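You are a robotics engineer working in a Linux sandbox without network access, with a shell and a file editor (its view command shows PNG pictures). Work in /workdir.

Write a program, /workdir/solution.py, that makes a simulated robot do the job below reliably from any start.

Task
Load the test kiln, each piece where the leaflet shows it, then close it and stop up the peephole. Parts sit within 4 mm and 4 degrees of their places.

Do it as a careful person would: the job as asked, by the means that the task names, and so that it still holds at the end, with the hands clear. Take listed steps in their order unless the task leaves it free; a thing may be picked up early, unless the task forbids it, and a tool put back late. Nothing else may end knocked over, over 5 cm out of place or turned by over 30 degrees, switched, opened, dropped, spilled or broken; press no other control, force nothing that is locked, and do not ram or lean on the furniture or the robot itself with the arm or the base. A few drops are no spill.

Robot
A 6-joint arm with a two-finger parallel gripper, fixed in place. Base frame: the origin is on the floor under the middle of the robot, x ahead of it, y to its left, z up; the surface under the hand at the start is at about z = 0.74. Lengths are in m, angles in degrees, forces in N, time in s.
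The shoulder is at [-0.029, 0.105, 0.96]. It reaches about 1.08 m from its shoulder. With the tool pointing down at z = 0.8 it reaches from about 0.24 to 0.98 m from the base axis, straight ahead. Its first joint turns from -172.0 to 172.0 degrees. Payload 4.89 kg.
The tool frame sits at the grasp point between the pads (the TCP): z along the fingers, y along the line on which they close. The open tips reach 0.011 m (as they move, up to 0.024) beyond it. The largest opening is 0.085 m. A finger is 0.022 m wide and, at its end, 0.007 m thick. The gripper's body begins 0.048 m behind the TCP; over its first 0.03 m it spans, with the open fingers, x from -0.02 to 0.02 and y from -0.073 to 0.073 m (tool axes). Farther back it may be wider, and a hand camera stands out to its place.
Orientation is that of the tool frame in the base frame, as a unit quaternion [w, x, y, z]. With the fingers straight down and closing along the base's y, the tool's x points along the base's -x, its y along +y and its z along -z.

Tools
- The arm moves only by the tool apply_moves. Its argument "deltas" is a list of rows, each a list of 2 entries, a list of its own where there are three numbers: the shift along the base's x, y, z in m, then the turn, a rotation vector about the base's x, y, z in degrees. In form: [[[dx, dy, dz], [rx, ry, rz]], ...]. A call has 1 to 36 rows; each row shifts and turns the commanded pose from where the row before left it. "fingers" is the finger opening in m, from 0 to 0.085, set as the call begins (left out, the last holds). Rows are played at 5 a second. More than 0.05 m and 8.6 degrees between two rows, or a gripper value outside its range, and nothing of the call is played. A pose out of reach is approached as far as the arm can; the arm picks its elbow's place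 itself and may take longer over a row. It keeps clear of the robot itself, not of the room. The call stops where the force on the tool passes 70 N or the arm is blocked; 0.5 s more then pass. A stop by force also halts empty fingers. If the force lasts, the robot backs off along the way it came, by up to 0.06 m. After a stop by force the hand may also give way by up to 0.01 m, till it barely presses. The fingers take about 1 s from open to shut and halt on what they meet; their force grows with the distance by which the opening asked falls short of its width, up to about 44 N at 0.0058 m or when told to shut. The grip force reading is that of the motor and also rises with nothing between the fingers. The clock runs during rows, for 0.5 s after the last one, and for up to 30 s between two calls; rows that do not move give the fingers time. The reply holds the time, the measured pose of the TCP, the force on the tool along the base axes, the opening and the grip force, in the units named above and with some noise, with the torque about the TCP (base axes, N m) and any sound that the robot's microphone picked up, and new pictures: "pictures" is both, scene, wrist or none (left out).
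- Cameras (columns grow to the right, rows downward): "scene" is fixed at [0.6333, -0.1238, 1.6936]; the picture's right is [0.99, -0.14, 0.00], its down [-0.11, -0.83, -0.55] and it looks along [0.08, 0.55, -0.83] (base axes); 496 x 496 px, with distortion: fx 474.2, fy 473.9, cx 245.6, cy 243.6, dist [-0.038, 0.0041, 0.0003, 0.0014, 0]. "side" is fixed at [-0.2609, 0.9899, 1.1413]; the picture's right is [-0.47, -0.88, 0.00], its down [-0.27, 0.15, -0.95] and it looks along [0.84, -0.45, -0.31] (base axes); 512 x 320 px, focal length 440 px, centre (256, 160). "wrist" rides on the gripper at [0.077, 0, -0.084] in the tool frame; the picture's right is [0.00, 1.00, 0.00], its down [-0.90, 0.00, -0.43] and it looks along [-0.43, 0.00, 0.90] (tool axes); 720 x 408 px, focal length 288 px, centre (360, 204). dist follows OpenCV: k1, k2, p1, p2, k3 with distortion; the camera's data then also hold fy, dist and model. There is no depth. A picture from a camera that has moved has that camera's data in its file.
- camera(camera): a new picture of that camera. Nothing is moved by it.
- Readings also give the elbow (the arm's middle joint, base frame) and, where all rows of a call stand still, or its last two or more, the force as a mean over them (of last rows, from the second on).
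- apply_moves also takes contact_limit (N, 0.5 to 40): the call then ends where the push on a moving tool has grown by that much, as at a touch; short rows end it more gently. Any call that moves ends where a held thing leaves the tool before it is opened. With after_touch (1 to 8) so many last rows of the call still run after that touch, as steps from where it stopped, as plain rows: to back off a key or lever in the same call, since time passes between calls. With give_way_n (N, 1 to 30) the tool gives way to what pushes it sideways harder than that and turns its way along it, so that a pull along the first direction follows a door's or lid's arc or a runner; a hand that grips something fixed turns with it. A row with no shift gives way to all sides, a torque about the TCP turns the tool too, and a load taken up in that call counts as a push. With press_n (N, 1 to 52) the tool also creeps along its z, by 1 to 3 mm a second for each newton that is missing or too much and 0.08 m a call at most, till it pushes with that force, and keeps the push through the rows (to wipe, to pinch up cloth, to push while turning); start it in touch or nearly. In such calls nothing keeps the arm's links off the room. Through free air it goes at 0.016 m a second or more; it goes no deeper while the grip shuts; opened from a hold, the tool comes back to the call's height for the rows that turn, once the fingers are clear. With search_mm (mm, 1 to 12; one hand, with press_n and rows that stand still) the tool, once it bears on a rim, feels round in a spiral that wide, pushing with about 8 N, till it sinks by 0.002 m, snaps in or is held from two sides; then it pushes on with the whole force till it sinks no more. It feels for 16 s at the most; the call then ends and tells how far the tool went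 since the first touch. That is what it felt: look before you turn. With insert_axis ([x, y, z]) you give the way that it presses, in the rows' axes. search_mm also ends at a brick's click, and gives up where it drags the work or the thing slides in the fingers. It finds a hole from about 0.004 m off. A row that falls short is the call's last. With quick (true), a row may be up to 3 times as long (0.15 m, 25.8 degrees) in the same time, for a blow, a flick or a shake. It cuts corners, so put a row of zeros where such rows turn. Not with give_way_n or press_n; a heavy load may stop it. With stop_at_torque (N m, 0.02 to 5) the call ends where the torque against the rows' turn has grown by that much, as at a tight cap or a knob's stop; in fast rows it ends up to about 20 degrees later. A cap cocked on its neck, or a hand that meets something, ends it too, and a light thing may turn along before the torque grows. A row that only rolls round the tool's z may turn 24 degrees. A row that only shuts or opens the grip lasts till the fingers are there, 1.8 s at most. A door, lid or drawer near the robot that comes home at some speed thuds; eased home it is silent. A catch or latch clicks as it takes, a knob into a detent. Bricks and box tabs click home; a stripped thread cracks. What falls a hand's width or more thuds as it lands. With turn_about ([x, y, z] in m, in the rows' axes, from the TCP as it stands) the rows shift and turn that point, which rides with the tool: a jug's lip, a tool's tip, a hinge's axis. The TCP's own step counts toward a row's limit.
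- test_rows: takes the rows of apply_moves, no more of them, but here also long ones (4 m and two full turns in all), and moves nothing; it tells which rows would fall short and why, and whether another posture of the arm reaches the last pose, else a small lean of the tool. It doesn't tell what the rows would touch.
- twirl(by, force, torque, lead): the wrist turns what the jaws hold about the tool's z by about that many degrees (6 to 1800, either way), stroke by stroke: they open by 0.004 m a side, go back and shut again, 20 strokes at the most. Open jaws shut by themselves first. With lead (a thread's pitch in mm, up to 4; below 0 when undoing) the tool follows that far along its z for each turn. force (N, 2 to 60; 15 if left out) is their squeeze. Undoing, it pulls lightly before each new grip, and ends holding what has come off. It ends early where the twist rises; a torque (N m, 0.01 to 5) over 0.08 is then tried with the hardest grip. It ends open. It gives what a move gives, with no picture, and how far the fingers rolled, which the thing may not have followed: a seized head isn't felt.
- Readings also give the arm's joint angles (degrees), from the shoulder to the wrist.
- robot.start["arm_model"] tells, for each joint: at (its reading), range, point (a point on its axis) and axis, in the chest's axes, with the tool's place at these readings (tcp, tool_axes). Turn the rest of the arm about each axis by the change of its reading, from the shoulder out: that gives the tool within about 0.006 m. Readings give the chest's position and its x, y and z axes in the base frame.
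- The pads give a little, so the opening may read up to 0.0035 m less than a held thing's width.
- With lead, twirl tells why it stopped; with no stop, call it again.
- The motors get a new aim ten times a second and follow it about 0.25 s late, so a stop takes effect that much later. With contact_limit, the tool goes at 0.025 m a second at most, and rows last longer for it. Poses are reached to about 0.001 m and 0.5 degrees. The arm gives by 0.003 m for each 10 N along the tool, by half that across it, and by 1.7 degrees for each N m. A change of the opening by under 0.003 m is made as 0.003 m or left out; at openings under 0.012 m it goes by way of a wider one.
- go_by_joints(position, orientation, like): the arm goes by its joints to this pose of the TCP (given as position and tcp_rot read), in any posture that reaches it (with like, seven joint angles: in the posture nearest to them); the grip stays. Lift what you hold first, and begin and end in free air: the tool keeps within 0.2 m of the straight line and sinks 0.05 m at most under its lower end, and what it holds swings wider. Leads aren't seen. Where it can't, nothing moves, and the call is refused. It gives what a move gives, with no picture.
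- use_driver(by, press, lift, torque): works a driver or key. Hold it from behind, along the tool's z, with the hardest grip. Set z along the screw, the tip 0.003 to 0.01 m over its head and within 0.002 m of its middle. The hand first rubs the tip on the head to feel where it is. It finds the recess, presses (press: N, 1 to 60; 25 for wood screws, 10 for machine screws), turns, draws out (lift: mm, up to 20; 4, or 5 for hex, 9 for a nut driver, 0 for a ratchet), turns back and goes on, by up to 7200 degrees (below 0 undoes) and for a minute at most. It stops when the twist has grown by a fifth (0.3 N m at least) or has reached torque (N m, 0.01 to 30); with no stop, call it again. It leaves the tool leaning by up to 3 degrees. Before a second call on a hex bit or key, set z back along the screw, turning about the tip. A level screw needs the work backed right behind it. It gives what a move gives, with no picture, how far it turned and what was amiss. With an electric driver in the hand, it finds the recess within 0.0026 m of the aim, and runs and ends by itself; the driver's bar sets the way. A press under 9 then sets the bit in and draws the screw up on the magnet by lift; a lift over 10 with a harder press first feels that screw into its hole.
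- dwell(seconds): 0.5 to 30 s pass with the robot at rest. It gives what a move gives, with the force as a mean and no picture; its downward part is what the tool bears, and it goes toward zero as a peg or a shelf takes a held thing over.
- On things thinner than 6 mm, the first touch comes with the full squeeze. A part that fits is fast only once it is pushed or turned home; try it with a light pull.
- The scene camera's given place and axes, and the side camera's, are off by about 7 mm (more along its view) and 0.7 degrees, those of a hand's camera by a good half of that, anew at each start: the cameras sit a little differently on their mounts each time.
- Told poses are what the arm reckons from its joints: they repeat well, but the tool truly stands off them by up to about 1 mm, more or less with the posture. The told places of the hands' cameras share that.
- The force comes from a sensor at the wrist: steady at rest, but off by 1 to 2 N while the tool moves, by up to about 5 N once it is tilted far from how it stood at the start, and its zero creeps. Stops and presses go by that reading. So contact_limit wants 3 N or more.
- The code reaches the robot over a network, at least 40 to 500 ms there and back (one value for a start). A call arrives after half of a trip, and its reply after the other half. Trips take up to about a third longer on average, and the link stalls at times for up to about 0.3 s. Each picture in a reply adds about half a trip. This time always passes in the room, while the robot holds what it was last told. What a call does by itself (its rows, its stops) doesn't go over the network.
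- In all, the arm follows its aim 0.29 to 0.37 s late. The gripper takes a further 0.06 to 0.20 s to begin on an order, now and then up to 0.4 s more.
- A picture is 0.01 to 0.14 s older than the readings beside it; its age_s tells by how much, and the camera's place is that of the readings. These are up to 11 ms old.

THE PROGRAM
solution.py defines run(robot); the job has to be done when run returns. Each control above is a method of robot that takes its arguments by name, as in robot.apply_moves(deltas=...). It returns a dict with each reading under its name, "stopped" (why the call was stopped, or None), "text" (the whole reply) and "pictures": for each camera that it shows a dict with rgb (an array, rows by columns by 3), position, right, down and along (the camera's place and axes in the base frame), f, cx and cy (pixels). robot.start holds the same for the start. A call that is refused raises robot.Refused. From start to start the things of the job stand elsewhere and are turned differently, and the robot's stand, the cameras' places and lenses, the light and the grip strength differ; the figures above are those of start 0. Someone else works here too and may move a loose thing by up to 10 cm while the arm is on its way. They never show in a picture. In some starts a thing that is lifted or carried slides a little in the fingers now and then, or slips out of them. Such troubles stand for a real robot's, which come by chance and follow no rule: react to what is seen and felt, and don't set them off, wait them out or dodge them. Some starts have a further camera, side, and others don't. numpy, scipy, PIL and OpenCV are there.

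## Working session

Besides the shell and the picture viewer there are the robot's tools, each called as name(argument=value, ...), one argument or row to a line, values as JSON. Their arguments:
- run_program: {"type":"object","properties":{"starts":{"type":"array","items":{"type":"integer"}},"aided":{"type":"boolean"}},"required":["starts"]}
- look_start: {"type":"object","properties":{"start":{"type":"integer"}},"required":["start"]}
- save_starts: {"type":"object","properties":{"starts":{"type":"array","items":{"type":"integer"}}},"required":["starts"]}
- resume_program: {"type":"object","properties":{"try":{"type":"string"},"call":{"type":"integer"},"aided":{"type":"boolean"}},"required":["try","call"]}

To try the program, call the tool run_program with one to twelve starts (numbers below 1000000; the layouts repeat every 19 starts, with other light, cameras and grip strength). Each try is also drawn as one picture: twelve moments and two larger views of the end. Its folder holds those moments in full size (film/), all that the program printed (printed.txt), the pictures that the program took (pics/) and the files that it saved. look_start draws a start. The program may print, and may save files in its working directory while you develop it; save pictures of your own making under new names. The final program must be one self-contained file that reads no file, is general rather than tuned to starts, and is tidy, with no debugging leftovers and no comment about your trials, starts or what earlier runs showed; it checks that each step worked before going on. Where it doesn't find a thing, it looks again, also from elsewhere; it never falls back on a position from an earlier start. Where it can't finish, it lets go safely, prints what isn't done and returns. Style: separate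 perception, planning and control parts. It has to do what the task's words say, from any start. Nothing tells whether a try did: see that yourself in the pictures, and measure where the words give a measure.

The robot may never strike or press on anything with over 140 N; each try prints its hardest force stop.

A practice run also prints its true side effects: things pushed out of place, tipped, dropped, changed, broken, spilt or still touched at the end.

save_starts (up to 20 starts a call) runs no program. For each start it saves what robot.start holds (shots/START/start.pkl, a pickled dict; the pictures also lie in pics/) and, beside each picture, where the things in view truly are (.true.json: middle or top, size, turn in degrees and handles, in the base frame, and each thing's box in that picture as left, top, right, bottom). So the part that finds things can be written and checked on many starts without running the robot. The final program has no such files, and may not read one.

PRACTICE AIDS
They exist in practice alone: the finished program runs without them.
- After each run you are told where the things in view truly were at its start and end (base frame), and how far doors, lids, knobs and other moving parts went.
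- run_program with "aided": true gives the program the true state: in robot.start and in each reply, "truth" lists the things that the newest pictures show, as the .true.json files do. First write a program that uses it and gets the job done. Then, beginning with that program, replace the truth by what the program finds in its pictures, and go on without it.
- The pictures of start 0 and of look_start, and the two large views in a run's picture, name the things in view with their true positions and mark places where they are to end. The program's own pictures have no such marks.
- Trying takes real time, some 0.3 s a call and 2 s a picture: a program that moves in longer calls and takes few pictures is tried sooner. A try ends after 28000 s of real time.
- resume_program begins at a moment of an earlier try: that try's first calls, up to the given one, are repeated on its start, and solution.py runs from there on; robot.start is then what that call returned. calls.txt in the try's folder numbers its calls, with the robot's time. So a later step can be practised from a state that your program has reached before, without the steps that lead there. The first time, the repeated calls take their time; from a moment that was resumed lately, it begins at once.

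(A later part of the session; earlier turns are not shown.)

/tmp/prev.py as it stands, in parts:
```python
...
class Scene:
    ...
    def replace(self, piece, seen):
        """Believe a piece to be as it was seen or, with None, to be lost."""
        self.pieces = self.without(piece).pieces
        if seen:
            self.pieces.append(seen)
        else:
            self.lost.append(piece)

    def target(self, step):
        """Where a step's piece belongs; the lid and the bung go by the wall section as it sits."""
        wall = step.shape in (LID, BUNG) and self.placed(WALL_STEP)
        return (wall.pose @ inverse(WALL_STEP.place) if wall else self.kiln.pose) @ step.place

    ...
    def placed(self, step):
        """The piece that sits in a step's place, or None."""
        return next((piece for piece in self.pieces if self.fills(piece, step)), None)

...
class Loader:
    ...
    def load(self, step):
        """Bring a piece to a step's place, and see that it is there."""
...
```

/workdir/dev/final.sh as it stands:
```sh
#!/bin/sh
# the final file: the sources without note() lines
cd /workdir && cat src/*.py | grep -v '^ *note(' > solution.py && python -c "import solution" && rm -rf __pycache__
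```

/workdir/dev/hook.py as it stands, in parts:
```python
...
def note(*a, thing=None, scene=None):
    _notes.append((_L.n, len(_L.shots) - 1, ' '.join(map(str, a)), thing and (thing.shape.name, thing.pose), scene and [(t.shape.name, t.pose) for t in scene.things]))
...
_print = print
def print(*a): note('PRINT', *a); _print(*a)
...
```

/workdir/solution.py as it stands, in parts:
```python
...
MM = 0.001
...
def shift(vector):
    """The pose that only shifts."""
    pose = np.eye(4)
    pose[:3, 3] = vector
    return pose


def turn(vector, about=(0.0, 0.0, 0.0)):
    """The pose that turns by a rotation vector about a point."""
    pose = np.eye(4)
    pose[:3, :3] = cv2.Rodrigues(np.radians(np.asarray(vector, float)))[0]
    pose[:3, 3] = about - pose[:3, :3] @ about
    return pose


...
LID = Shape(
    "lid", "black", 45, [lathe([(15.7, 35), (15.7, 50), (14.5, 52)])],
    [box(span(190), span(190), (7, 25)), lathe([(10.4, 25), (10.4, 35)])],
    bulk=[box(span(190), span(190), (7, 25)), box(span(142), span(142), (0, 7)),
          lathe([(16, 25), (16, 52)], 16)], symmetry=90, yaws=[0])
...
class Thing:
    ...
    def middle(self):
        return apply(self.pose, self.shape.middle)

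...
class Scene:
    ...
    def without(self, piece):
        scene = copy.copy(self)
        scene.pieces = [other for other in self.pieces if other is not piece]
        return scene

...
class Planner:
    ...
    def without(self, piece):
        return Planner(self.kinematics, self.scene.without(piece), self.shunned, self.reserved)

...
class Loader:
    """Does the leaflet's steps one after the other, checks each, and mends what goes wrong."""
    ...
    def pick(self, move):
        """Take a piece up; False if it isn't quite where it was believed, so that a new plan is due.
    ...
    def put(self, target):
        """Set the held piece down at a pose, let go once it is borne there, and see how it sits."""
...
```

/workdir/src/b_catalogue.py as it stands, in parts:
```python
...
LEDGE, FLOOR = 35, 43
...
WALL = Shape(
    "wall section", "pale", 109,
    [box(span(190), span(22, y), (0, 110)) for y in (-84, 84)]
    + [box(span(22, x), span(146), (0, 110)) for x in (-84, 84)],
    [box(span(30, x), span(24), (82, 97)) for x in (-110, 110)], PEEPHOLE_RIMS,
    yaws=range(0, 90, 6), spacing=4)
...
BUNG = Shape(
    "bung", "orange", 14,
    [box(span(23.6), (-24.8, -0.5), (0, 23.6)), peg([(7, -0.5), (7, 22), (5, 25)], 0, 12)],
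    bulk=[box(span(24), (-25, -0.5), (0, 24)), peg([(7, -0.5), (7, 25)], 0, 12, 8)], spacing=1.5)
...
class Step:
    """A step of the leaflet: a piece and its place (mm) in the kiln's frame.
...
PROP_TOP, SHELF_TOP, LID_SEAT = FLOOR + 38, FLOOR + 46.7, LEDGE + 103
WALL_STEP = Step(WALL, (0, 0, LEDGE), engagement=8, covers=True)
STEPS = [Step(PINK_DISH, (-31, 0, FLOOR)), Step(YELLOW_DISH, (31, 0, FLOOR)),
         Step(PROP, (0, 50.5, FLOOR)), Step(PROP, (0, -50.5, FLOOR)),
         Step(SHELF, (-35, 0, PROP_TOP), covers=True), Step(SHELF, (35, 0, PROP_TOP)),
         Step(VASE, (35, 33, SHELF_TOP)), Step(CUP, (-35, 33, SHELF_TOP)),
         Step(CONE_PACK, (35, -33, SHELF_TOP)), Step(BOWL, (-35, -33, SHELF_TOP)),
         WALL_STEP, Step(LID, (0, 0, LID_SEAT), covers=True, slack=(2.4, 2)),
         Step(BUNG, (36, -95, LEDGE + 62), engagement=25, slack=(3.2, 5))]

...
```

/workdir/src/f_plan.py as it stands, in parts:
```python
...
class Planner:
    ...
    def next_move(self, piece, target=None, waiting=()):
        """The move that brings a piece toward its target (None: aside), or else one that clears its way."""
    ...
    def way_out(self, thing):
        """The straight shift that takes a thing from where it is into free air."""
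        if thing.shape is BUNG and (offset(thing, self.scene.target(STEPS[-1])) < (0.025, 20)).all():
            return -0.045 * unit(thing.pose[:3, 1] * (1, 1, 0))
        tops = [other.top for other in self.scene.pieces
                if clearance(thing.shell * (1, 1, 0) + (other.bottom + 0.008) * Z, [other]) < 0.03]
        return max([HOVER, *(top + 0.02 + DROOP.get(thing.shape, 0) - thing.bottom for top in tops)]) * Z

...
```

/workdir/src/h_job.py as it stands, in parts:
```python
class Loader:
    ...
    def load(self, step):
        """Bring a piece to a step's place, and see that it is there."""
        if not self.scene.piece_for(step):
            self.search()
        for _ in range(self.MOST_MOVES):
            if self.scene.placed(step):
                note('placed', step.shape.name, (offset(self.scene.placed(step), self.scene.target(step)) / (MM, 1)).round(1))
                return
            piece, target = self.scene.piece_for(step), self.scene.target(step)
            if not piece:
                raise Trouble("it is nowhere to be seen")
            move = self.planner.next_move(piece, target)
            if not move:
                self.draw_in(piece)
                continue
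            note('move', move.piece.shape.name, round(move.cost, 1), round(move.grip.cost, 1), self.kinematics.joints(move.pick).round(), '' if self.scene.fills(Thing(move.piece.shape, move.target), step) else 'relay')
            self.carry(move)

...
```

View /workdir/view/a293.png

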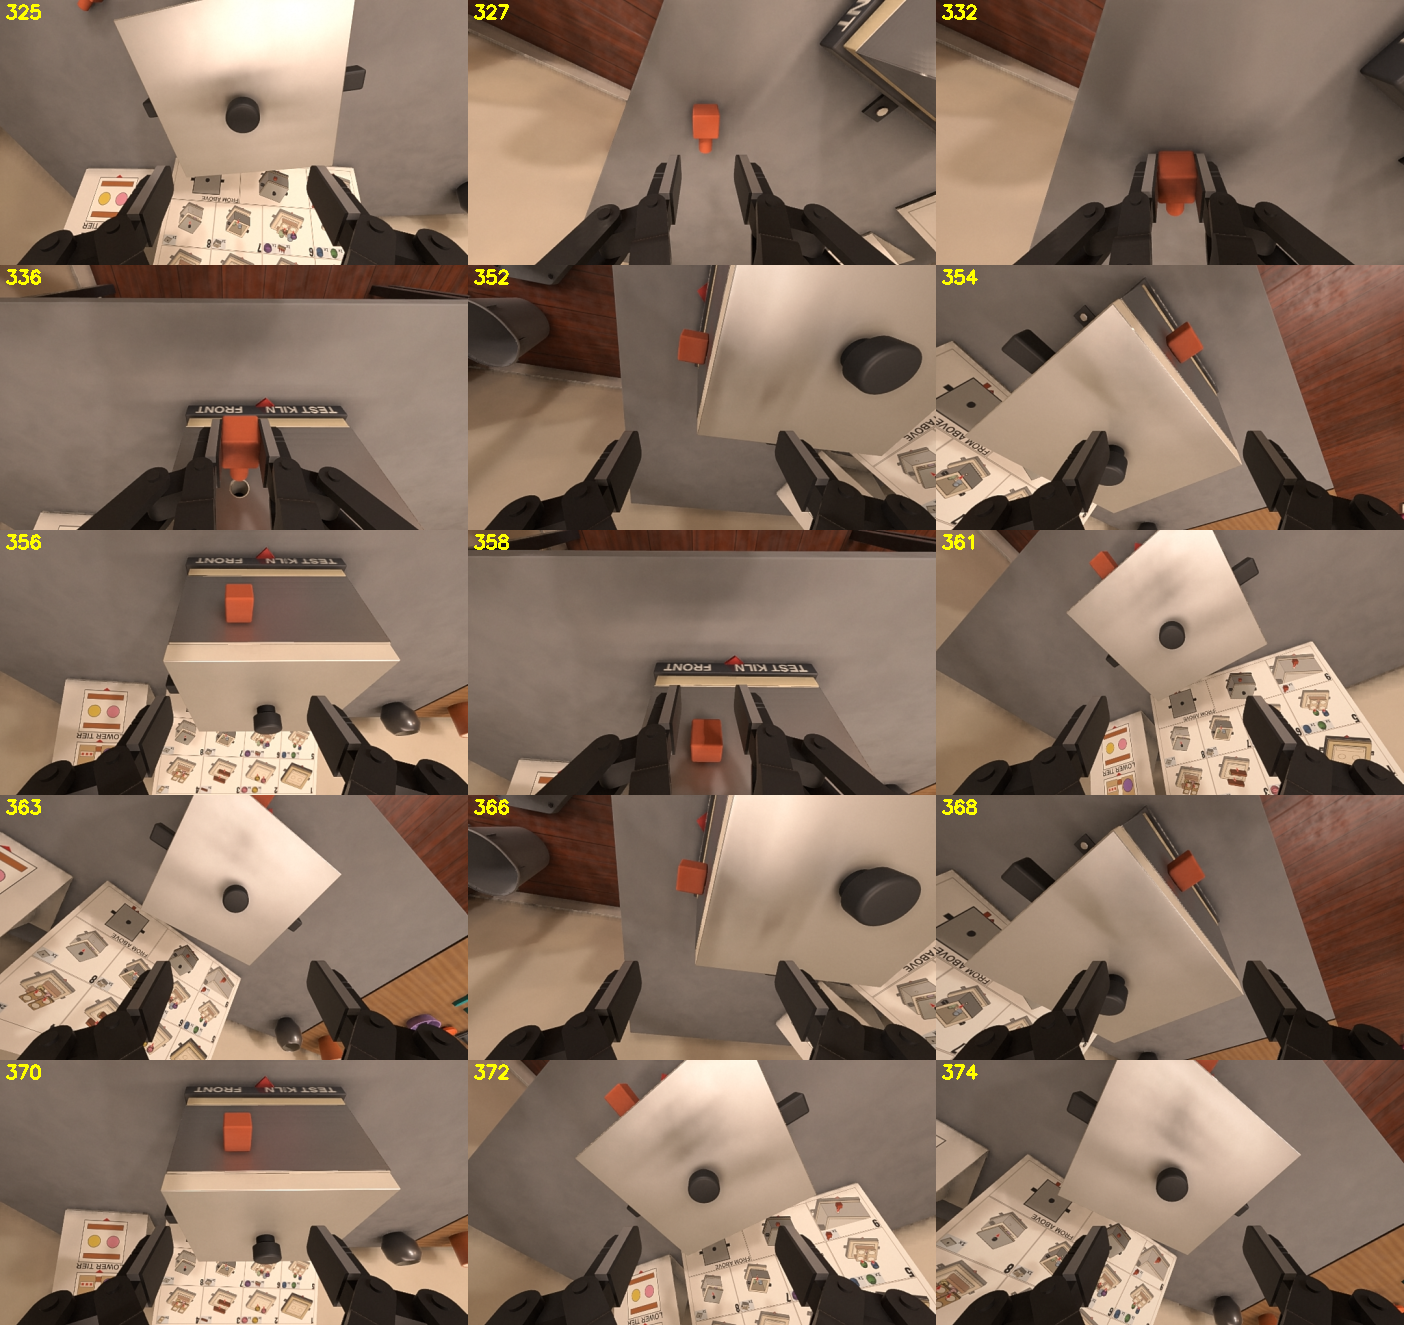

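```bash
cd /workdir && cp -r src dev/src_v6 && python - <<'EOF'
import re
def sub(f,a,b):
    s=open(f).read(); assert s.count(a)==1,(f,a,s.count(a)); open(f,'w').write(s.replace(a,b))
sub('src/b_catalogue.py','''WALL_STEP = Step(WALL, (0, 0, LEDGE), engagement=8, covers=True)
''','''WALL_STEP = Step(WALL, (0, 0, LEDGE), engagement=8, covers=True)
BUNG_STEP = Step(BUNG, (36, -95, LEDGE + 62), engagement=25, slack=(3.2, 5))
''')
sub('src/b_catalogue.py','''covers=True, slack=(2.4, 2)),
         Step(BUNG, (36, -95, LEDGE + 62), engagement=25, slack=(3.2, 5))]''','''covers=True, slack=(3, 2)), BUNG_STEP]''')
sub('src/f_plan.py','self.scene.target(STEPS[-1])','self.scene.target(BUNG_STEP)')
sub('src/h_job.py','''        """Bring a piece to a step's place, and see that it is there."""
''','''        """Bring a piece to a step's place, and see that it is there.

        The bung is the last thing to go in, so it comes out again before an earlier step is mended.
        """
''')
sub('src/h_job.py','''            move = self.planner.next_move(piece, target)
''','''            bung = self.scene.placed(BUNG_STEP)
            move = (bung and self.planner.next_move(bung)) or self.planner.next_move(piece, target)
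''')
EOF
diff -r src dev/src_v6; cat shots/0/pics/*wrist*.true.json | head -60; ls runs | grep -E "^04[0-8]" | tr '\n' ' '; ls runs/040_start273
```

```text
diff -r src/b_catalogue.py dev/src_v6/b_catalogue.py
162d161
< BUNG_STEP = Step(BUNG, (36, -95, LEDGE + 62), engagement=25, slack=(3.2, 5))
168c167,168
<          WALL_STEP, Step(LID, (0, 0, LID_SEAT), covers=True, slack=(3, 2)), BUNG_STEP]
---
>          WALL_STEP, Step(LID, (0, 0, LID_SEAT), covers=True, slack=(2.4, 2)),
>          Step(BUNG, (36, -95, LEDGE + 62), engagement=25, slack=(3.2, 5))]
diff -r src/f_plan.py dev/src_v6/f_plan.py
134c134
<         if thing.shape is BUNG and (offset(thing, self.scene.target(BUNG_STEP)) < (0.025, 20)).all():
---
>         if thing.shape is BUNG and (offset(thing, self.scene.target(STEPS[-1])) < (0.025, 20)).all():
diff -r src/h_job.py dev/src_v6/h_job.py
192,195c192
<         """Bring a piece to a step's place, and see that it is there.
< 
<         The bung is the last thing to go in, so it comes out again before an earlier step is mended.
<         """
---
>         """Bring a piece to a step's place, and see that it is there."""
205,206c202
<             bung = self.scene.placed(BUNG_STEP)
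<             move = (bung and self.planner.next_move(bung)) or self.planner.next_move(piece, target)
---
>             move = self.planner.next_move(piece, target)
{"time_s": 0.0, "things": [{"name": "kiln prop", "centre": [0.279, 0.694, 0.759], "size": [0.12, 0.018, 0.038], "yaw": -51.0, "tilt": 0, "foot_top_z": [0.74, 0.778], "box": [502, 0, 594, 55]}, {"name": "kiln shelf", "centre": [0.428, 0.6, 0.744], "size": [0.052, 0.124, 0.009], "yaw": -33.0, "tilt": 0, "foot_top_z": [0.74, 0.749], "box": [407, 97, 502, 179]}, {"name": "kiln prop", "centre": [0.294, 0.756, 0.759], "size": [0.12, 0.018, 0.038], "yaw": -37.0, "tilt": 0, "foot_top_z": [0.74, 0.778], "box": [555, 0, 660, 76]}, {"name": "kiln shelf", "centre": [0.559, 0.717, 0.744], "size": [0.052, 0.124, 0.009], "yaw": -69.0, "tilt": 0, "foot_top_z": [0.74, 0.749], "box": [493, 183, 539, 260]}, {"name": "pink unfired dish", "centre": [0.462, 0.508, 0.751], "size": [0.044, 0.044, 0.022], "yaw": 83.0, "tilt": 0, "foot_top_z": [0.74, 0.762], "box": [371, 150, 404, 183]}, {"name": "yellow unfired dish", "centre": [0.915, 0.125, 0.751], "size": [0.044, 0.044, 0.022], "yaw": -119.0, "tilt": 0, "foot_top_z": [0.74, 0.762]}, {"name": "blue unfired cup", "centre": [0.666, 0.334, 0.759], "size": [0.04, 0.04, 0.038], "yaw": 7.0, "tilt": 0, "foot_top_z": [0.74, 0.778], "box": [264, 268, 293, 300]}, {"name": "green unfired vase", "centre": [0.6, 0.371, 0.761], "size": [0.042, 0.042, 0.042], "yaw": -79.0, "tilt": 0, "foot_top_z": [0.74, 0.782], "box": [284, 236, 312, 267]}, {"name": "purple unfired bowl", "centre": [0.796, 0.455, 0.754], "size": [0.046, 0.046, 0.028], "yaw": 132.0, "tilt": 0, "foot_top_z": [0.74, 0.768], "box": [339, 323, 364, 350]}, {"name": "witness cone pack", "centre": [0.755, 0.244, 0.758], "size": [0.042,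 0.018, 0.036], "yaw": 66.0, "tilt": 0, "foot_top_z": [0.74, 0.776]}, {"name": "kiln wall section", "centre": [0.459, 0.925, 0.795], "size": [0.25, 0.19, 0.11], "yaw": 78.0, "tilt": 0, "foot_top_z": [0.74, 0.85], "box": [582, 74, 720, 262]}, {"name": "kiln lid", "centre": [0.937, 0.351, 0.766], "size": [0.19, 0.19, 0.052], "yaw": 155.0, "tilt": 0, "foot_top_z": [0.74, 0.792], "box": [246, 338, 364, 408]}, {"name": "peephole bung", "centre": [0.836, 0.231, 0.752], "size": [0.024, 0.05, 0.024], "yaw": 45.0, "tilt": 0, "foot_top_z": [0.74, 0.764], "box": [229, 340, 248, 363]}]}040_start266 040_start267 040_start268 040_start269 040_start271 040_start273 040_start274 040_start275 040_start276 040_start282 040_start283 040_start284 041_start240 042_start285 042_start286 042_start287 042_start288 042_start289 042_start290 042_start291 042_start292 042_start293 042_start294 042_start295 042_start296 043_start288 044_start288 045_start297 045_start298 045_start299 046_start297 046_start300 046_start301 046_start302 046_start303 047_start303 047_start304 047_start305 047_start306 048_start307 048_start308 calls.txt
film
film.png
log.pkl
notes.txt
pics
printed.txt
solution.py
```

```bash
cd /workdir && cat > dev/sabotage3.py <<'EOF'

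# ---- dev only: unseat the lid once the bung is in, to practise mending in the right order
_load = Loader.load
_done = []
def _truth(label):
    for t in _L.shots[-1]['truth'] or ():
        if t['name'] in ('peephole bung', 'kiln lid'): _print(label, t['name'], t['centre'], t['yaw'], 'tilt', t['tilt'])
def _spoiling_load(self, step):
    _load(self, step)
    if step is BUNG_STEP:
        _truth('bung in:')
    if step is BUNG_STEP and not _done:
        _done.append(1)
        lid = self.scene.placed(STEPS[-2]); rng = np.random.default_rng(int(abs(lid.middle[0]) * 1e6))
        way = turn(rng.uniform(0, 360) * Z)[:3, 0] * rng.choice([4.5, 6, 12]) * MM
        note('SPOIL', way.round(4)); _print('spoil', (way / MM).round(1))
        for _ in range(3):
            piece = next(p for p in self.scene.pieces if p.shape is LID)
            move = self.planner.without(piece).move(piece, shift(way + 5 * MM * Z) @ lid.pose)
            try:
                if self.pick(move._replace(piece=piece)):
                    self.put(move.target); break
            except Trouble as t:
                _print('spoil trouble', t); break
        _truth('spoilt:')
        if not self.hold:
            self.scene.pieces = [p for p in self.scene.pieces if p.shape is not LID] + [lid]; self.scene.lost = []
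Loader.load = _spoiling_load
EOF
cat src/*.py dev/hook.py dev/sabotage3.py > solution.py && python -c "import solution" && rm -rf __pycache__
```

```text
(no output)
```

run_program(
  starts=[321,322,323,324,325,326],
  aided=true,
)

```text
start 321: the program ran to its end; ended at 970 s after 388 calls; force stops 0; side effects: none; picture: runs/050_start321/film.png
truly, at the start (base frame, m): kiln prop middle [0.208, 0.658, 0.759], turned 133.0 degrees; kiln shelf middle [0.481, 0.633, 0.744], turned -51.0 degrees; kiln prop middle [0.327, 0.686, 0.759], turned 151.0 degrees; kiln shelf middle [0.442, 0.474, 0.744], turned -159.0 degrees; pink unfired dish middle [0.834, 0.1, 0.751], turned -165.0 degrees; yellow unfired dish middle [0.711, 0.325, 0.751], turned -112.0 degrees; blue unfired cup middle [0.728, 0.241, 0.759], turned 131.0 degrees; green unfired vase middle [0.533, 0.382, 0.761], turned -38.0 degrees; purple unfired bowl middle [0.846, 0.372, 0.754], turned -109.0 degrees; witness cone pack middle [0.799, 0.171, 0.758], turned -35.0 degrees; kiln wall section middle [0.461, 0.87, 0.795], turned 27.0 degrees; kiln lid middle [0.962, 0.262, 0.766], turned 147.0 degrees; peephole bung middle [0.873, 0.033, 0.752], turned -153.0 degrees
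truly, at the end (base frame, m): kiln prop middle [0.607, 0.452, 0.802], turned -45.0 degrees; kiln shelf middle [0.668, 0.463, 0.825], turned -45.0 degrees; kiln prop middle [0.679, 0.524, 0.802], turned 135.0 degrees; kiln shelf middle [0.618, 0.512, 0.825], turned 135.0 degrees; pink unfired dish middle [0.622, 0.51, 0.794], turned -91.0 degrees; yellow unfired dish middle [0.666, 0.466, 0.794], turned -100.0 degrees; blue unfired cup middle [0.642, 0.536, 0.849], turned 116.0 degrees; green unfired vase middle [0.692, 0.486, 0.851], turned -50.0 degrees; purple unfired bowl middle [0.596, 0.489, 0.844], turned -91.0 degrees; witness cone pack middle [0.645, 0.439, 0.848], turned -45.0 degrees; kiln wall section middle [0.644, 0.489, 0.83], turned -45.0 degrees; kiln lid middle [0.644, 0.488, 0.904], turned 135.0 degrees; peephole bung middle [0.6, 0.396, 0.848], turned -45.0 degrees; test kiln leaflet middle [0.882, 0.702, 0.873], turned -58.0 degrees
bung in: kiln lid [0.644, 0.488, 0.904] 135.0 tilt 0
bung in: peephole bung [0.601, 0.395, 0.848] -45.0 tilt 3
spoil [-2.8  5.3  0. ]
spoil trouble the lid is not as it was put
spoilt: kiln lid [0.64, 0.493, 0.908] 135.0 tilt 2
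spoilt: peephole bung [0.601, 0.395, 0.848] -45.0 tilt 3
last check: something in the kiln is out of place
bung in: kiln lid [0.644, 0.488, 0.904] 135.0 tilt 0
bung in: peephole bung [0.6, 0.396, 0.848] -45.0 tilt 3
The kiln is loaded and closed, and the peephole is stopped.

start 322: the program ran to its end; ended at 847 s after 331 calls; force stops 0; side effects: none; picture: runs/050_start322/film.png
truly, at the start (base frame, m): kiln prop middle [0.201, 0.832, 0.759], turned -37.0 degrees; kiln shelf middle [0.314, 0.653, 0.744], turned -46.0 degrees; kiln prop middle [0.207, 0.727, 0.759], turned -41.0 degrees; kiln shelf middle [0.36, 0.54, 0.744], turned 47.0 degrees; pink unfired dish middle [0.637, 0.294, 0.751], turned -112.0 degrees; yellow unfired dish middle [0.674, 0.463, 0.751], turned -128.0 degrees; blue unfired cup middle [0.795, 0.179, 0.759], turned 146.0 degrees; green unfired vase middle [0.467, 0.443, 0.761], turned -38.0 degrees; purple unfired bowl middle [0.553, 0.358, 0.754], turned -61.0 degrees; witness cone pack middle [0.748, 0.463, 0.758], turned 45.0 degrees; kiln wall section middle [0.409, 0.827, 0.795], turned -53.0 degrees; kiln lid middle [0.85, 0.356, 0.766], turned -44.0 degrees; peephole bung middle [0.913, 0.192, 0.752], turned 41.0 degrees
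truly, at the end (base frame, m): kiln prop middle [0.537, 0.523, 0.802], turned 135.0 degrees; kiln shelf middle [0.597, 0.534, 0.825], turned -45.0 degrees; kiln prop middle [0.608, 0.595, 0.802], turned 135.0 degrees; kiln shelf middle [0.547, 0.583, 0.825], turned -45.0 degrees; pink unfired dish middle [0.55, 0.58, 0.794], turned -76.0 degrees; yellow unfired dish middle [0.595, 0.537, 0.794], turned -116.0 degrees; blue unfired cup middle [0.572, 0.607, 0.849], turned 79.0 degrees; green unfired vase middle [0.621, 0.558, 0.851], turned -52.0 degrees; purple unfired bowl middle [0.525, 0.56, 0.844], turned -33.0 degrees; witness cone pack middle [0.574, 0.511, 0.848], turned 135.0 degrees; kiln wall section middle [0.573, 0.56, 0.83], turned -45.0 degrees; kiln lid middle [0.572, 0.559, 0.904], turned -44.0 degrees; peephole bung middle [0.529, 0.466, 0.848], turned -45.0 degrees; test kiln leaflet middle [0.762, 0.843, 0.873], turned -41.0 degrees
pink dish: the fingers did not shut on the piece
bung in: kiln lid [0.572, 0.559, 0.904] -45.0 tilt 0
bung in: peephole bung [0.529, 0.466, 0.848] -45.0 tilt 3
spoil [2.7 5.4 0. ]
spoilt: kiln lid [0.572, 0.559, 0.904] -44.0 tilt 0
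spoilt: peephole bung [0.529, 0.466, 0.848] -45.0 tilt 3
The kiln is loaded and closed, and the peephole is stopped.

start 323: the program ran to its end; ended at 845 s after 395 calls; force stops 0; side effects: kiln vase broken; picture: runs/050_start323/film.png
truly, at the start (base frame, m): kiln prop middle [0.279, 0.693, 0.759], turned -51.0 degrees; kiln shelf middle [0.428, 0.6, 0.744], turned -33.0 degrees; kiln prop middle [0.294, 0.756, 0.759], turned -37.0 degrees; kiln shelf middle [0.559, 0.716, 0.744], turned -69.0 degrees; pink unfired dish middle [0.462, 0.507, 0.751], turned 83.0 degrees; yellow unfired dish middle [0.915, 0.125, 0.751], turned -119.0 degrees; blue unfired cup middle [0.666, 0.334, 0.759], turned 7.0 degrees; green unfired vase middle [0.6, 0.371, 0.761], turned -80.0 degrees; purple unfired bowl middle [0.796, 0.455, 0.754], turned 132.0 degrees; witness cone pack middle [0.755, 0.244, 0.758], turned 66.0 degrees; kiln wall section middle [0.459, 0.925, 0.795], turned 78.0 degrees; kiln lid middle [0.937, 0.351, 0.766], turned 155.0 degrees; peephole bung middle [0.836, 0.23, 0.752], turned 45.0 degrees
truly, at the end (base frame, m): kiln prop middle [0.679, 0.595, 0.802], turned 135.0 degrees; kiln shelf middle [0.668, 0.534, 0.825], turned -45.0 degrees; kiln prop middle [0.607, 0.523, 0.802], turned 135.0 degrees; kiln shelf middle [0.619, 0.583, 0.825], turned -45.0 degrees; pink unfired dish middle [0.622, 0.581, 0.794], turned 110.0 degrees; yellow unfired dish middle [0.666, 0.536, 0.794], turned -150.0 degrees; blue unfired cup middle [0.666, 0.334, 0.759], turned 8.0 degrees; green unfired vase middle [7.685, -0.547, -60.001], turned 33.0 degrees; purple unfired bowl middle [0.796, 0.455, 0.754], turned 132.0 degrees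; witness cone pack middle [0.755, 0.244, 0.758], turned 66.0 degrees; kiln wall section middle [0.459, 0.925, 0.795], turned 78.0 degrees; kiln lid middle [0.937, 0.351, 0.766], turned 155.0 degrees; peephole bung middle [0.836, 0.23, 0.752], turned 45.0 degrees; test kiln leaflet middle [0.831, 0.755, 0.873], turned -49.0 degrees
green vase: a move was stopped in row 5: the held thing left the tool
green vase: it is nowhere to be seen
green vase: it is nowhere to be seen
green vase: it is nowhere to be seen
green vase: it is nowhere to be seen
green vase: it is nowhere to be seen
green vase: it is nowhere to be seen
green vase: it is nowhere to be seen
Given up (too many attempts). Not in place: green vase, blue cup, cone pack, purple bowl, wall section, lid, bung.

start 324: the program ran to its end; ended at 1032 s after 408 calls; force stops 0; side effects: none; picture: runs/050_start324/film.png
truly, at the start (base frame, m): kiln prop middle [0.284, 0.848, 0.759], turned -43.0 degrees; kiln shelf middle [0.344, 0.685, 0.744], turned -48.0 degrees; kiln prop middle [0.26, 0.782, 0.759], turned 143.0 degrees; kiln shelf middle [0.416, 0.621, 0.744], turned -46.0 degrees; pink unfired dish middle [0.544, 0.446, 0.751], turned -59.0 degrees; yellow unfired dish middle [0.767, 0.366, 0.751], turned 135.0 degrees; blue unfired cup middle [0.641, 0.36, 0.759], turned 73.0 degrees; green unfired vase middle [0.721, 0.453, 0.761], turned 24.0 degrees; purple unfired bowl middle [0.794, 0.491, 0.754], turned -21.0 degrees; witness cone pack middle [0.828, 0.245, 0.758], turned -54.0 degrees; kiln wall section middle [0.431, 0.883, 0.795], turned -42.0 degrees; kiln lid middle [0.963, 0.311, 0.766], turned 55.0 degrees; peephole bung middle [0.839, 0.568, 0.752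], turned 53.0 degrees
truly, at the end (base frame, m): kiln prop middle [0.573, 0.559, 0.802], turned 135.0 degrees; kiln shelf middle [0.632, 0.57, 0.825], turned -45.0 degrees; kiln prop middle [0.643, 0.631, 0.802], turned -45.0 degrees; kiln shelf middle [0.583, 0.62, 0.825], turned -45.0 degrees; pink unfired dish middle [0.586, 0.617, 0.794], turned -57.0 degrees; yellow unfired dish middle [0.63, 0.572, 0.794], turned 128.0 degrees; blue unfired cup middle [0.607, 0.643, 0.849], turned 42.0 degrees; green unfired vase middle [0.656, 0.594, 0.851], turned 55.0 degrees; purple unfired bowl middle [0.56, 0.596, 0.844], turned 14.0 degrees; witness cone pack middle [0.61, 0.546, 0.848], turned -45.0 degrees; kiln wall section middle [0.609, 0.594, 0.83], turned -45.0 degrees; kiln lid middle [0.608, 0.594, 0.904], turned 45.0 degrees; peephole bung middle [0.566, 0.501, 0.848], turned -45.0 degrees; test kiln leaflet middle [0.811, 0.86, 0.873], turned -48.0 degrees
bung in: kiln lid [0.609, 0.594, 0.904] 45.0 tilt 0
bung in: peephole bung [0.565, 0.5, 0.848] -45.0 tilt 3
spoil [3.4 5.  0. ]
spoilt: kiln lid [0.612, 0.599, 0.908] 45.0 tilt 2
spoilt: peephole bung [0.565, 0.5, 0.848] -45.0 tilt 3
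last check: something in the kiln is out of place
lid: the lid is not where it was
bung in: kiln lid [0.608, 0.594, 0.904] 45.0 tilt 0
bung in: peephole bung [0.566, 0.501, 0.848] -45.0 tilt 3
The kiln is loaded and closed, and the peephole is stopped.

start 325: the program ran to its end; ended at 1040 s after 384 calls; force stops 0; side effects: none; picture: runs/050_start325/film.png
truly, at the start (base frame, m): kiln prop middle [0.229, 0.721, 0.759], turned -30.0 degrees; kiln shelf middle [0.386, 0.715, 0.744], turned -32.0 degrees; kiln prop middle [0.311, 0.806, 0.759], turned 127.0 degrees; kiln shelf middle [0.444, 0.617, 0.744], turned -19.0 degrees; pink unfired dish middle [0.548, 0.441, 0.751], turned -22.0 degrees; yellow unfired dish middle [0.761, 0.4, 0.751], turned -86.0 degrees; blue unfired cup middle [0.614, 0.374, 0.759], turned -101.0 degrees; green unfired vase middle [0.783, 0.214, 0.761], turned -120.0 degrees; purple unfired bowl middle [0.841, 0.48, 0.754], turned -67.0 degrees; witness cone pack middle [0.946, 0.159, 0.758], turned 60.0 degrees; kiln wall section middle [0.521, 0.931, 0.795], turned -37.0 degrees; kiln lid middle [0.963, 0.356, 0.766], turned -48.0 degrees; peephole bung middle [0.849, 0.138, 0.752], turned 22.0 degrees
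truly, at the end (base frame, m): kiln prop middle [0.608, 0.524, 0.802], turned 135.0 degrees; kiln shelf middle [0.668, 0.534, 0.825], turned -45.0 degrees; kiln prop middle [0.679, 0.595, 0.802], turned -45.0 degrees; kiln shelf middle [0.618, 0.583, 0.825], turned -45.0 degrees; pink unfired dish middle [0.621, 0.581, 0.794], turned -10.0 degrees; yellow unfired dish middle [0.665, 0.537, 0.794], turned -125.0 degrees; blue unfired cup middle [0.642, 0.607, 0.849], turned -170.0 degrees; green unfired vase middle [0.691, 0.558, 0.851], turned -68.0 degrees; purple unfired bowl middle [0.596, 0.56, 0.844], turned -79.0 degrees; witness cone pack middle [0.645, 0.511, 0.848], turned 135.0 degrees; kiln wall section middle [0.643, 0.56, 0.83], turned -45.0 degrees; kiln lid middle [0.643, 0.559, 0.904], turned -44.0 degrees; peephole bung middle [0.601, 0.466, 0.848], turned -44.0 degrees; test kiln leaflet middle [0.893, 0.77, 0.873], turned -43.0 degrees
bung in: kiln lid [0.643, 0.559, 0.904] -44.0 tilt 0
bung in: peephole bung [0.6, 0.467, 0.848] -45.0 tilt 3
spoil [ 5.3 -2.8  0. ]
spoilt: kiln lid [0.647, 0.556, 0.908] -45.0 tilt 2
spoilt: peephole bung [0.6, 0.467, 0.848] -45.0 tilt 3
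last check: something in the kiln is out of place
bung in: kiln lid [0.643, 0.559, 0.904] -44.0 tilt 0
bung in: peephole bung [0.601, 0.466, 0.848] -44.0 tilt 3
The kiln is loaded and closed, and the peephole is stopped.

start 326: the program ran to its end; ended at 868 s after 318 calls; force stops 0; side effects: none; picture: runs/050_start326/film.png
truly, at the start (base frame, m): kiln prop middle [0.247, 0.756, 0.759], turned 121.0 degrees; kiln shelf middle [0.365, 0.702, 0.744], turned -53.0 degrees; kiln prop middle [0.278, 0.861, 0.759], turned 125.0 degrees; kiln shelf middle [0.431, 0.617, 0.744], turned -17.0 degrees; pink unfired dish middle [0.521, 0.42, 0.751], turned 78.0 degrees; yellow unfired dish middle [0.591, 0.346, 0.751], turned -9.0 degrees; blue unfired cup middle [0.684, 0.305, 0.759], turned 160.0 degrees; green unfired vase middle [0.779, 0.499, 0.761], turned 84.0 degrees; purple unfired bowl middle [0.654, 0.413, 0.754], turned 135.0 degrees; witness cone pack middle [0.861, 0.142, 0.758], turned -23.0 degrees; kiln wall section middle [0.435, 0.973, 0.795], turned 90.0 degrees; kiln lid middle [0.901, 0.368, 0.766], turned -45.0 degrees; peephole bung middle [0.813, 0.267, 0.752], turned -142.0 degrees
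truly, at the end (base frame, m): kiln prop middle [0.644, 0.63, 0.802], turned -45.0 degrees; kiln shelf middle [0.633, 0.569, 0.825], turned -45.0 degrees; kiln prop middle [0.572, 0.559, 0.802], turned -45.0 degrees; kiln shelf middle [0.584, 0.618, 0.825], turned -45.0 degrees; pink unfired dish middle [0.587, 0.617, 0.794], turned 122.0 degrees; yellow unfired dish middle [0.63, 0.572, 0.794], turned -52.0 degrees; blue unfired cup middle [0.607, 0.642, 0.849], turned 118.0 degrees; green unfired vase middle [0.657, 0.593, 0.851], turned 107.0 degrees; purple unfired bowl middle [0.561, 0.595, 0.844], turned -125.0 degrees; kiln wall section middle [0.608, 0.594, 0.83], turned -44.0 degrees; kiln lid middle [0.609, 0.593, 0.904], turned -44.0 degrees; peephole bung middle [0.566, 0.5, 0.848], turned -44.0 degrees
bung in: kiln lid [0.607, 0.594, 0.904] -45.0 tilt 0
bung in: peephole bung [0.566, 0.5, 0.848] -44.0 tilt 3
spoil [ 3.9 -2.2  0. ]
spoil trouble the lid is not as it was put
spoilt: kiln lid [0.609, 0.593, 0.904] -44.0 tilt 0
spoilt: peephole bung [0.566, 0.5, 0.848] -44.0 tilt 3
The kiln is loaded and closed, and the peephole is stopped.
```

```bash
cd /workdir && grep -n "vase" runs/050_start323/notes.txt | head -20; python - <<'EOF'
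import pickle
d=pickle.load(open('/workdir/runs/050_start323/log.pkl','rb'))
import numpy as np
i0=[c[0] for c in d['calls'] if c[3].get('stopped') and 'left the tool' in c[3]['stopped']][0]
for n,name,kw,r in d['calls'][i0-9:i0+3]:
    D=np.array([x[0] for x in kw['deltas']]);R=np.array([x[1] for x in kw['deltas']])
    print(n,len(D),D.sum(0).round(3),R.sum(0).round(0),{k:v for k,v in kw.items() if k!='deltas'},r['t'],r['position'],r['gripper_width'],r['finger_force'],r.get('stopped'),r.get('sound'))
    if n==i0: print(D.round(3),R.round(1)); print(r['text'])
EOF
ls runs/050_start323/film
```

```text
14:22 p10 found green vase 0.76 [ 0.102 -0.163  0.021] 0
86:128 p36 move green vase 0.8 0.0 [ 23.  39.  97. 135.  90.  21.] 
87:130 p37 sight green vase 0.84 [0.0001 0.0009]
89:135 p38 hold green vase 0.52 0.76 [-0.2 -0.2 -0.7] [ 0.1 -1.3  0. ] 
91:137 p38 PRINT green vase: a move was stopped in row 5: the held thing left the tool
92:141 p40 found green vase 0.5 None None
93:157 p48 found green vase 0.5 None None
94:169 p54 found green vase 0.5 None None
97:189 p64 found green vase 0.5 None None
98:201 p70 found green vase 0.5 None None
99:201 p70 PRINT green vase: it is nowhere to be seen
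102:221 p80 found green vase 0.5 None None
103:233 p86 found green vase 0.5 None None
104:233 p86 PRINT green vase: it is nowhere to be seen
107:253 p96 found green vase 0.5 None None
108:265 p102 found green vase 0.5 None None
109:265 p102 PRINT green vase: it is nowhere to be seen
112:285 p112 found green vase 0.5 None None
113:297 p118 found green vase 0.5 None None
114:297 p118 PRINT green vase: it is nowhere to be seen
129 10 [-0.066 -0.161 -0.074] [ -4.   9. -43.] {'fingers': 0.054000000000000006} 319.3 [0.6003, 0.3705, 0.8409] 0.0545 0.0 None None
130 1 [0 0 0] [0 0 0] {'pictures': 'wrist'} 320.1 [0.6003, 0.3705, 0.8411] 0.0545 0.0 None None
131 1 [0. 0. 0.] [ 0. -0. -0.] {} 321.3 [0.6003, 0.3705, 0.8411] 0.0545 0.0 None None
132 14 [ 0.     0.    -0.066] [0. 0. 0.] {'contact_limit': 6} 324.7 [0.6003, 0.3712, 0.775] 0.0545 0.0 None None
133 4 [ 0.     0.    -0.004] [0. 0. 0.] {'contact_limit': 6} 326.2 [0.6, 0.3713, 0.771] 0.0545 0.1 None None
134 4 [0 0 0] [0 0 0] {'fingers': 0.034} 328.1 [0.6, 0.3713, 0.7711] 0.0413 18.1 None None
135 1 [0 0 0] [0 0 0] {'pictures': 'wrist'} 328.9 [0.6, 0.3713, 0.7711] 0.0413 18.1 None None
136 6 [ 0.   -0.    0.07] [ 0. -0. -0.] {} 330.9 [0.6001, 0.3712, 0.841] 0.0413 17.6 None None
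137 11 [0.091 0.186 0.09 ] [-0. -0. 28.] {} 332.5 [0.6316, 0.4239, 0.9031] 0.034 0.0 stopped in row 5: the held thing left the tool; the commanded pose is now the measured one None
[[ 0.    -0.     0.01 ]
 [ 0.     0.     0.019]
 [ 0.004  0.007  0.022]
 [ 0.015  0.024  0.006]
 [ 0.014  0.025  0.006]
 [ 0.013  0.025  0.005]
 [ 0.012  0.026  0.005]
 [ 0.012  0.026  0.005]
 [ 0.011  0.026  0.005]
 [ 0.007  0.018  0.004]
 [ 0.003  0.009  0.002]] [[ 0.   0.   0. ]
 [ 0.   0.   0. ]
 [-0.  -0.   1.1]
 [-0.  -0.   4. ]
 [-0.  -0.   3.9]
 [-0.  -0.   3.9]
 [-0.  -0.   3.9]
 [-0.  -0.   3.9]
 [-0.  -0.   3.8]
 [-0.  -0.   2.5]
 [-0.  -0.   1.3]]
t: 332.5
position: [0.6316, 0.4239, 0.9031]
tcp_rot: [0.001, -0.089, 0.996, 0.0]
wrist_force: [-0.2, -0.1, -0.2]
wrist_torque: [0.02, -0.04, 0.0]
gripper_width: 0.034
finger_force: 0.0
joint angles: [25.7, 34.8, 0.0, 79.9, 114.9, 90.1, 15.5]
elbow: [0.275, 0.112, 1.3091]
joints allow a turn about the tool's z of: [160.0, -190.0]
chest position: [-0.0, -0.0001, 0.9601]
chest axes: [[1.0, -0.0001, 0.0], [0.0001, 1.0, 0.0001], [0.0, -0.0001, 1.0]]
heard: thud
stopped in row 5: the held thing left the tool; the commanded pose is now the measured one
138 6 [-0.022 -0.004  0.116] [ 1. -8. -0.] {'fingers': 0.085} 334.4 [0.6088, 0.4203, 1.0187] 0.0853 0.1 None None
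139 1 [0 0 0] [0 0 0] {'pictures': 'wrist'} 335.2 [0.6091, 0.4203, 1.0188] 0.0853 0.2 None None
140 12 [ 0.018 -0.018  0.   ] [-0. -0. 70.] {'fingers': 0.085} 338.4 [0.6278, 0.4021, 1.0182] 0.0853 0.0 None None
00_0s.png
01_32s.png
02_95s.png
03_119s.png
04_157s.png
05_199s.png
06_268s.png
07_338s.png
08_425s.png
09_524s.png
10_685s.png
11_845s.png
```

View /workdir/runs/050_start323/film.png

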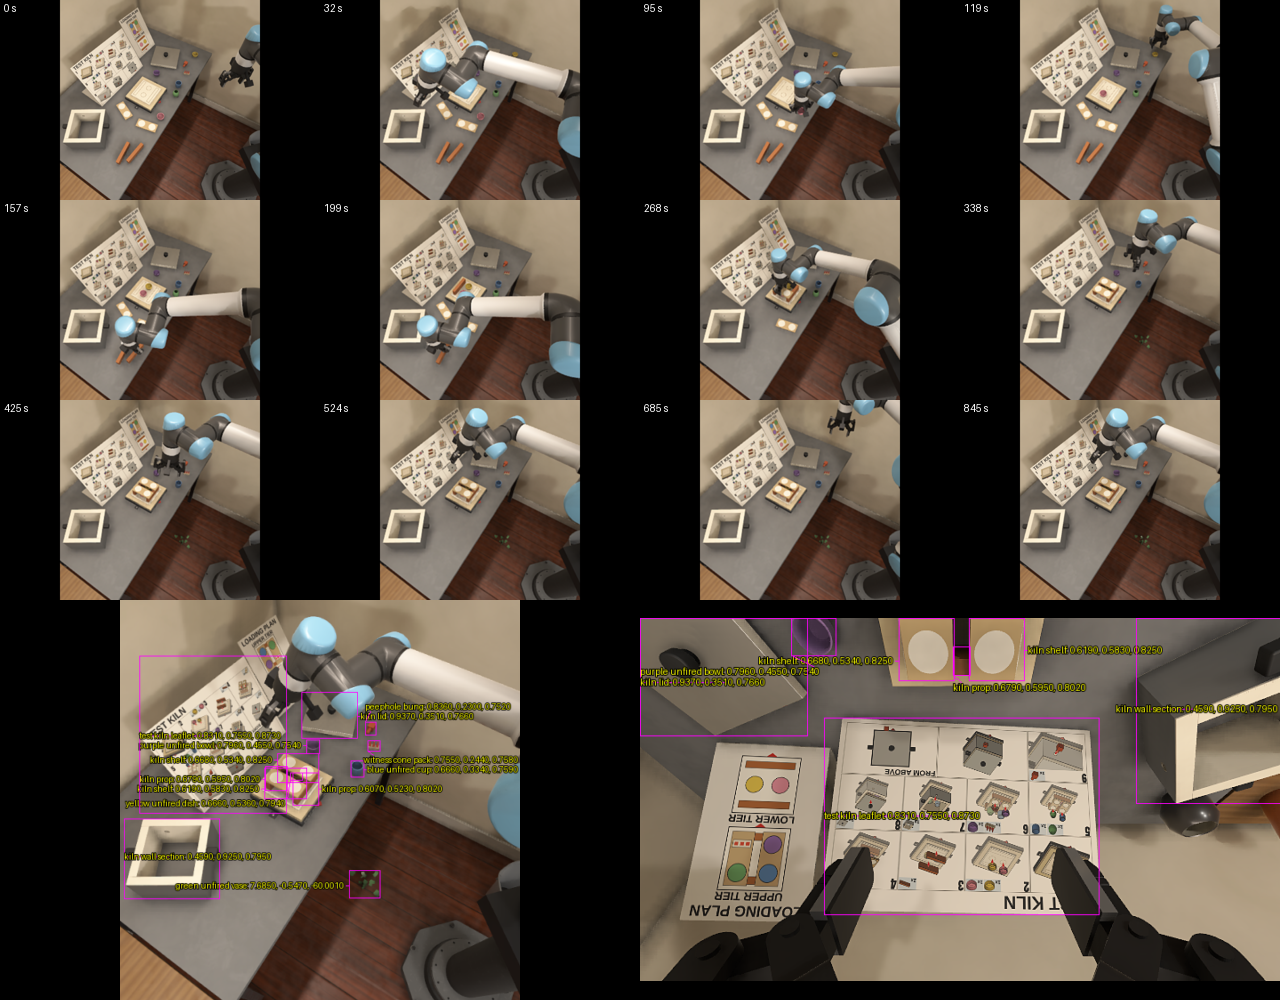

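```bash
cd /workdir && echo "runs: $(ls -d runs/0[2-5]*/ | wc -l)"; grep -H -E "left the tool|slipped" runs/0[2-5]*/printed.txt | sed 's/runs.//; s/.printed.txt//; s/a move was stopped//; s/: the held thing left the tool//' ; echo; grep -H "Given up" runs/0[2-5]*/printed.txt | cut -c1-170; cat dev/slips.py
```

```text
runs: 166
023_start41:lid:  in row 6
023_start41:lid:  in row 6
027_start103:shelf:  in row 6
027_start104:prop:  in row 5
027_start111:shelf:  in row 6
027_start111:lid:  in row 6
029_start201:prop:  in row 6
029_start202:prop:  in row 6
029_start205:shelf:  in row 11
029_start205:shelf:  in row 6
029_start205:shelf:  in row 6
031_start205:prop:  in row 6
031_start213:prop:  in row 6
031_start213:prop:  in row 6
031_start220:shelf:  in row 6
031_start220:shelf:  in row 6
031_start220:shelf:  in row 5
031_start220:shelf:  in row 6
031_start220:shelf:  in row 23
032_start221:prop:  in row 5
032_start221:prop:  in row 6
033_start226:prop:  in row 5
035_start234:lid:  in row 6
035_start237:shelf:  in row 6
035_start240:prop:  in row 5
037_start253:shelf:  in row 6
040_start276:shelf:  in row 6
042_start286:prop:  in row 6
042_start288:green vase:  in row 6
042_start289:shelf:  in row 6
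043_start288:prop:  in row 6
043_start288:prop:  in row 6
049_start309:prop:  in row 6
049_start315:shelf:  in row 12
049_start315:green vase:  in row 6
050_start323:green vase:  in row 5

runs/023_start37/printed.txt:Given up (too many attempts). Not in place: bung.
runs/026_start6/printed.txt:Given up (too many attempts). Not in place: bung.
runs/027_start104/printed.txt:Given up (too many attempts). Not in place: wall section, lid, bung.
runs/029_start201/printed.txt:Given up (too many attempts). Not in place: prop, shelf, shelf, green vase, blue cup, cone pack, purple bowl, wall section, lid, bung.
runs/031_start213/printed.txt:Given up (too many attempts). Not in place: prop, shelf, shelf, green vase, blue cup, cone pack, purple bowl, wall section, lid, bung.
runs/032_start221/printed.txt:Given up (too many attempts). Not in place: prop, shelf, shelf, green vase, blue cup, cone pack, purple bowl, wall section, lid, bung.
runs/033_start221/printed.txt:Given up (too many attempts). Not in place: prop, shelf, shelf, green vase, blue cup, cone pack, purple bowl, wall section, lid, bung.
runs/033_start224/printed.txt:Given up (too many attempts). Not in place: prop, shelf, shelf, green vase, blue cup, cone pack, purple bowl, wall section, lid, bung.
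runs/033_start225/printed.txt:Given up (too many attempts). Not in place: prop, shelf, shelf, green vase, blue cup, cone pack, purple bowl, wall section, lid, bung.
runs/033_start226/printed.txt:Given up (too many attempts). Not in place: prop, shelf, shelf, green vase, blue cup, cone pack, purple bowl, wall section, lid, bung.
runs/033_start227/printed.txt:Given up (too many attempts). Not in place: prop, shelf, shelf, green vase, blue cup, cone pack, purple bowl, wall section, lid, bung.
runs/034_start224/printed.txt:Given up (too many attempts). Not in place: prop, shelf, shelf, green vase, blue cup, cone pack, purple bowl, wall section, lid, bung.
runs/034_start225/printed.txt:Given up (too many attempts). Not in place: wall section, lid, bung.
runs/034_start226/printed.txt:Given up (too many attempts). Not in place: wall section, lid, bung.
runs/034_start228/printed.txt:Given up (too many attempts). Not in place: prop, prop, shelf, shelf, green vase, blue cup, cone pack, purple bowl, wall section, lid, bung.
runs/037_start264/printed.txt:Given up (too many attempts). Not in place: green vase, blue cup, cone pack, lid, bung.
runs/042_start288/printed.txt:Given up (too many attempts). Not in place: green vase, blue cup, cone pack, purple bowl, wall section, lid, bung.
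runs/045_start297/printed.txt:Given up (too many attempts). Not in place: wall section, lid, bung.
runs/045_start298/printed.txt:Given up (too many attempts). Not in place: wall section, lid, bung.
runs/045_start299/printed.txt:Given up (too many attempts). Not in place: wall section, lid, bung.
runs/046_start297/printed.txt:Given up (too many attempts). Not in place: cone pack, purple bowl, wall section, lid, bung.
runs/046_start300/printed.txt:Given up (too many attempts). Not in place: cone pack, purple bowl, wall section, lid, bung.
runs/046_start301/printed.txt:Given up (too many attempts). Not in place: cone pack, purple bowl, wall section, lid, bung.
runs/046_start302/printed.txt:Given up (too many attempts). Not in place: cone pack, purple bowl, wall section, lid, bung.
runs/046_start303/printed.txt:Given up (too many attempts). Not in place: cone pack, purple bowl, wall section, lid, bung.
runs/047_start303/printed.txt:Given up (too many attempts). Not in place: cone pack, purple bowl, wall section, lid, bung.
runs/047_start304/printed.txt:Given up (too many attempts). Not in place: cone pack, purple bowl, wall section, lid, bung.
runs/047_start305/printed.txt:Given up (too many attempts). Not in place: cone pack, purple bowl, wall section, lid, bung.
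runs/047_start306/printed.txt:Given up (too many attempts). Not in place: cone pack, purple bowl, wall section, lid, bung.
runs/048_start307/printed.txt:Given up (too many attempts). Not in place: cone pack, purple bowl, wall section, lid, bung.
runs/048_start308/printed.txt:Given up (too many attempts). Not in place: cone pack, purple bowl, wall section, lid, bung.
runs/050_start323/printed.txt:Given up (too many attempts). Not in place: green vase, blue cup, cone pack, purple bowl, wall section, lid, bung.
# all slip-outs of all logged runs: where, how high, outcome
exec(open('/workdir/dev/lib.py').read())
import os
tot=0
for d in sorted(glob.glob('/workdir/runs/*')):
    if not os.path.exists(d+'/log.pkl') or int(os.path.basename(d)[:3])<int(sys.argv[1]): continue
    try: L=pickle.load(open(d+'/log.pkl','rb'))
    except Exception: continue
    if not isinstance(L,dict) or 'calls' not in L: continue
    sc=[n[4] for n in L['notes'] if n[4]]
    if not sc: continue
    K=inverse(sc[0][0][1]);tot+=1
    for i,(n,name,kw,r) in enumerate(L['calls']):
        if 'left the tool' in (r.get('stopped') or ''):
            what=[t for m,_,t,_,_ in L['notes'] if m<=n and t.startswith('hold')][-1].split()[1]
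            grip=[(m,t) for m,_,t,_,_ in L['notes'] if m<=n and t.startswith('grip')][-1]
            g=L['calls'][grip[0]-1][3]
            nxt=[t for m,_,t,_,_ in L['notes'] if m>n and t.startswith('found')][:1]
            print(os.path.basename(d),what,'calls since grip',n-grip[0],'row',r['stopped'].split()[3],'of',len(kw['deltas']),'dt',round(r['t']-g['t'],1),'from',(apply(K,g['position'])/MM).round(),'at',(apply(K,r['position'])/MM).round(),'F',g['finger_force'],nxt)
print(tot,'runs')
```

```bash
cd /workdir && sh dev/final.sh && cp solution.py dev/final_051.py && diff dev/final_049.py solution.py; awk 'length>110' solution.py | wc -l; grep -n -E "note\(|pickle|open\(|truth|_print" solution.py; python -m pyflakes solution.py 2>&1 | head; cat dev/end.py | head -40
```

```text
333a334
> BUNG_STEP = Step(BUNG, (36, -95, LEDGE + 62), engagement=25, slack=(3.2, 5))
339,340c340
<          WALL_STEP, Step(LID, (0, 0, LID_SEAT), covers=True, slack=(2.4, 2)),
<          Step(BUNG, (36, -95, LEDGE + 62), engagement=25, slack=(3.2, 5))]
---
>          WALL_STEP, Step(LID, (0, 0, LID_SEAT), covers=True, slack=(3, 2)), BUNG_STEP]
1341c1341
<         if thing.shape is BUNG and (offset(thing, self.scene.target(STEPS[-1])) < (0.025, 20)).all():
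---
>         if thing.shape is BUNG and (offset(thing, self.scene.target(BUNG_STEP)) < (0.025, 20)).all():
1845c1845,1848
<         """Bring a piece to a step's place, and see that it is there."""
---
>         """Bring a piece to a step's place, and see that it is there.
> 
>         The bung is the last thing to go in, so it comes out again before an earlier step is mended.
>         """
1854c1857,1858
<             move = self.planner.next_move(piece, target)
---
>             bung = self.scene.placed(BUNG_STEP)
>             move = (bung and self.planner.next_move(bung)) or self.planner.next_move(piece, target)
0
python3.13: No module named pyflakes
# true end state of wall, lid and bung in aided runs
import pickle,glob,sys,re
for d in [x for a in sys.argv[1:] for x in sorted(glob.glob(f'/workdir/runs/{a}_*'))]:
    L=pickle.load(open(d+'/log.pkl','rb'));last={};tilts={}
    for s in L['shots']:
        T=s['truth'] or []
        for t in (T['things'] if isinstance(T,dict) else T): last[t['name']]=t
    sq=[re.sub(r'\s+',' ',n[2][7:]) for n in L['notes'] if n[2].startswith('square')]
    print(d.split('/')[-1],{k.split()[-1]:v.get('tilt') for k,v in last.items() if v.get('tilt')},sq)
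```

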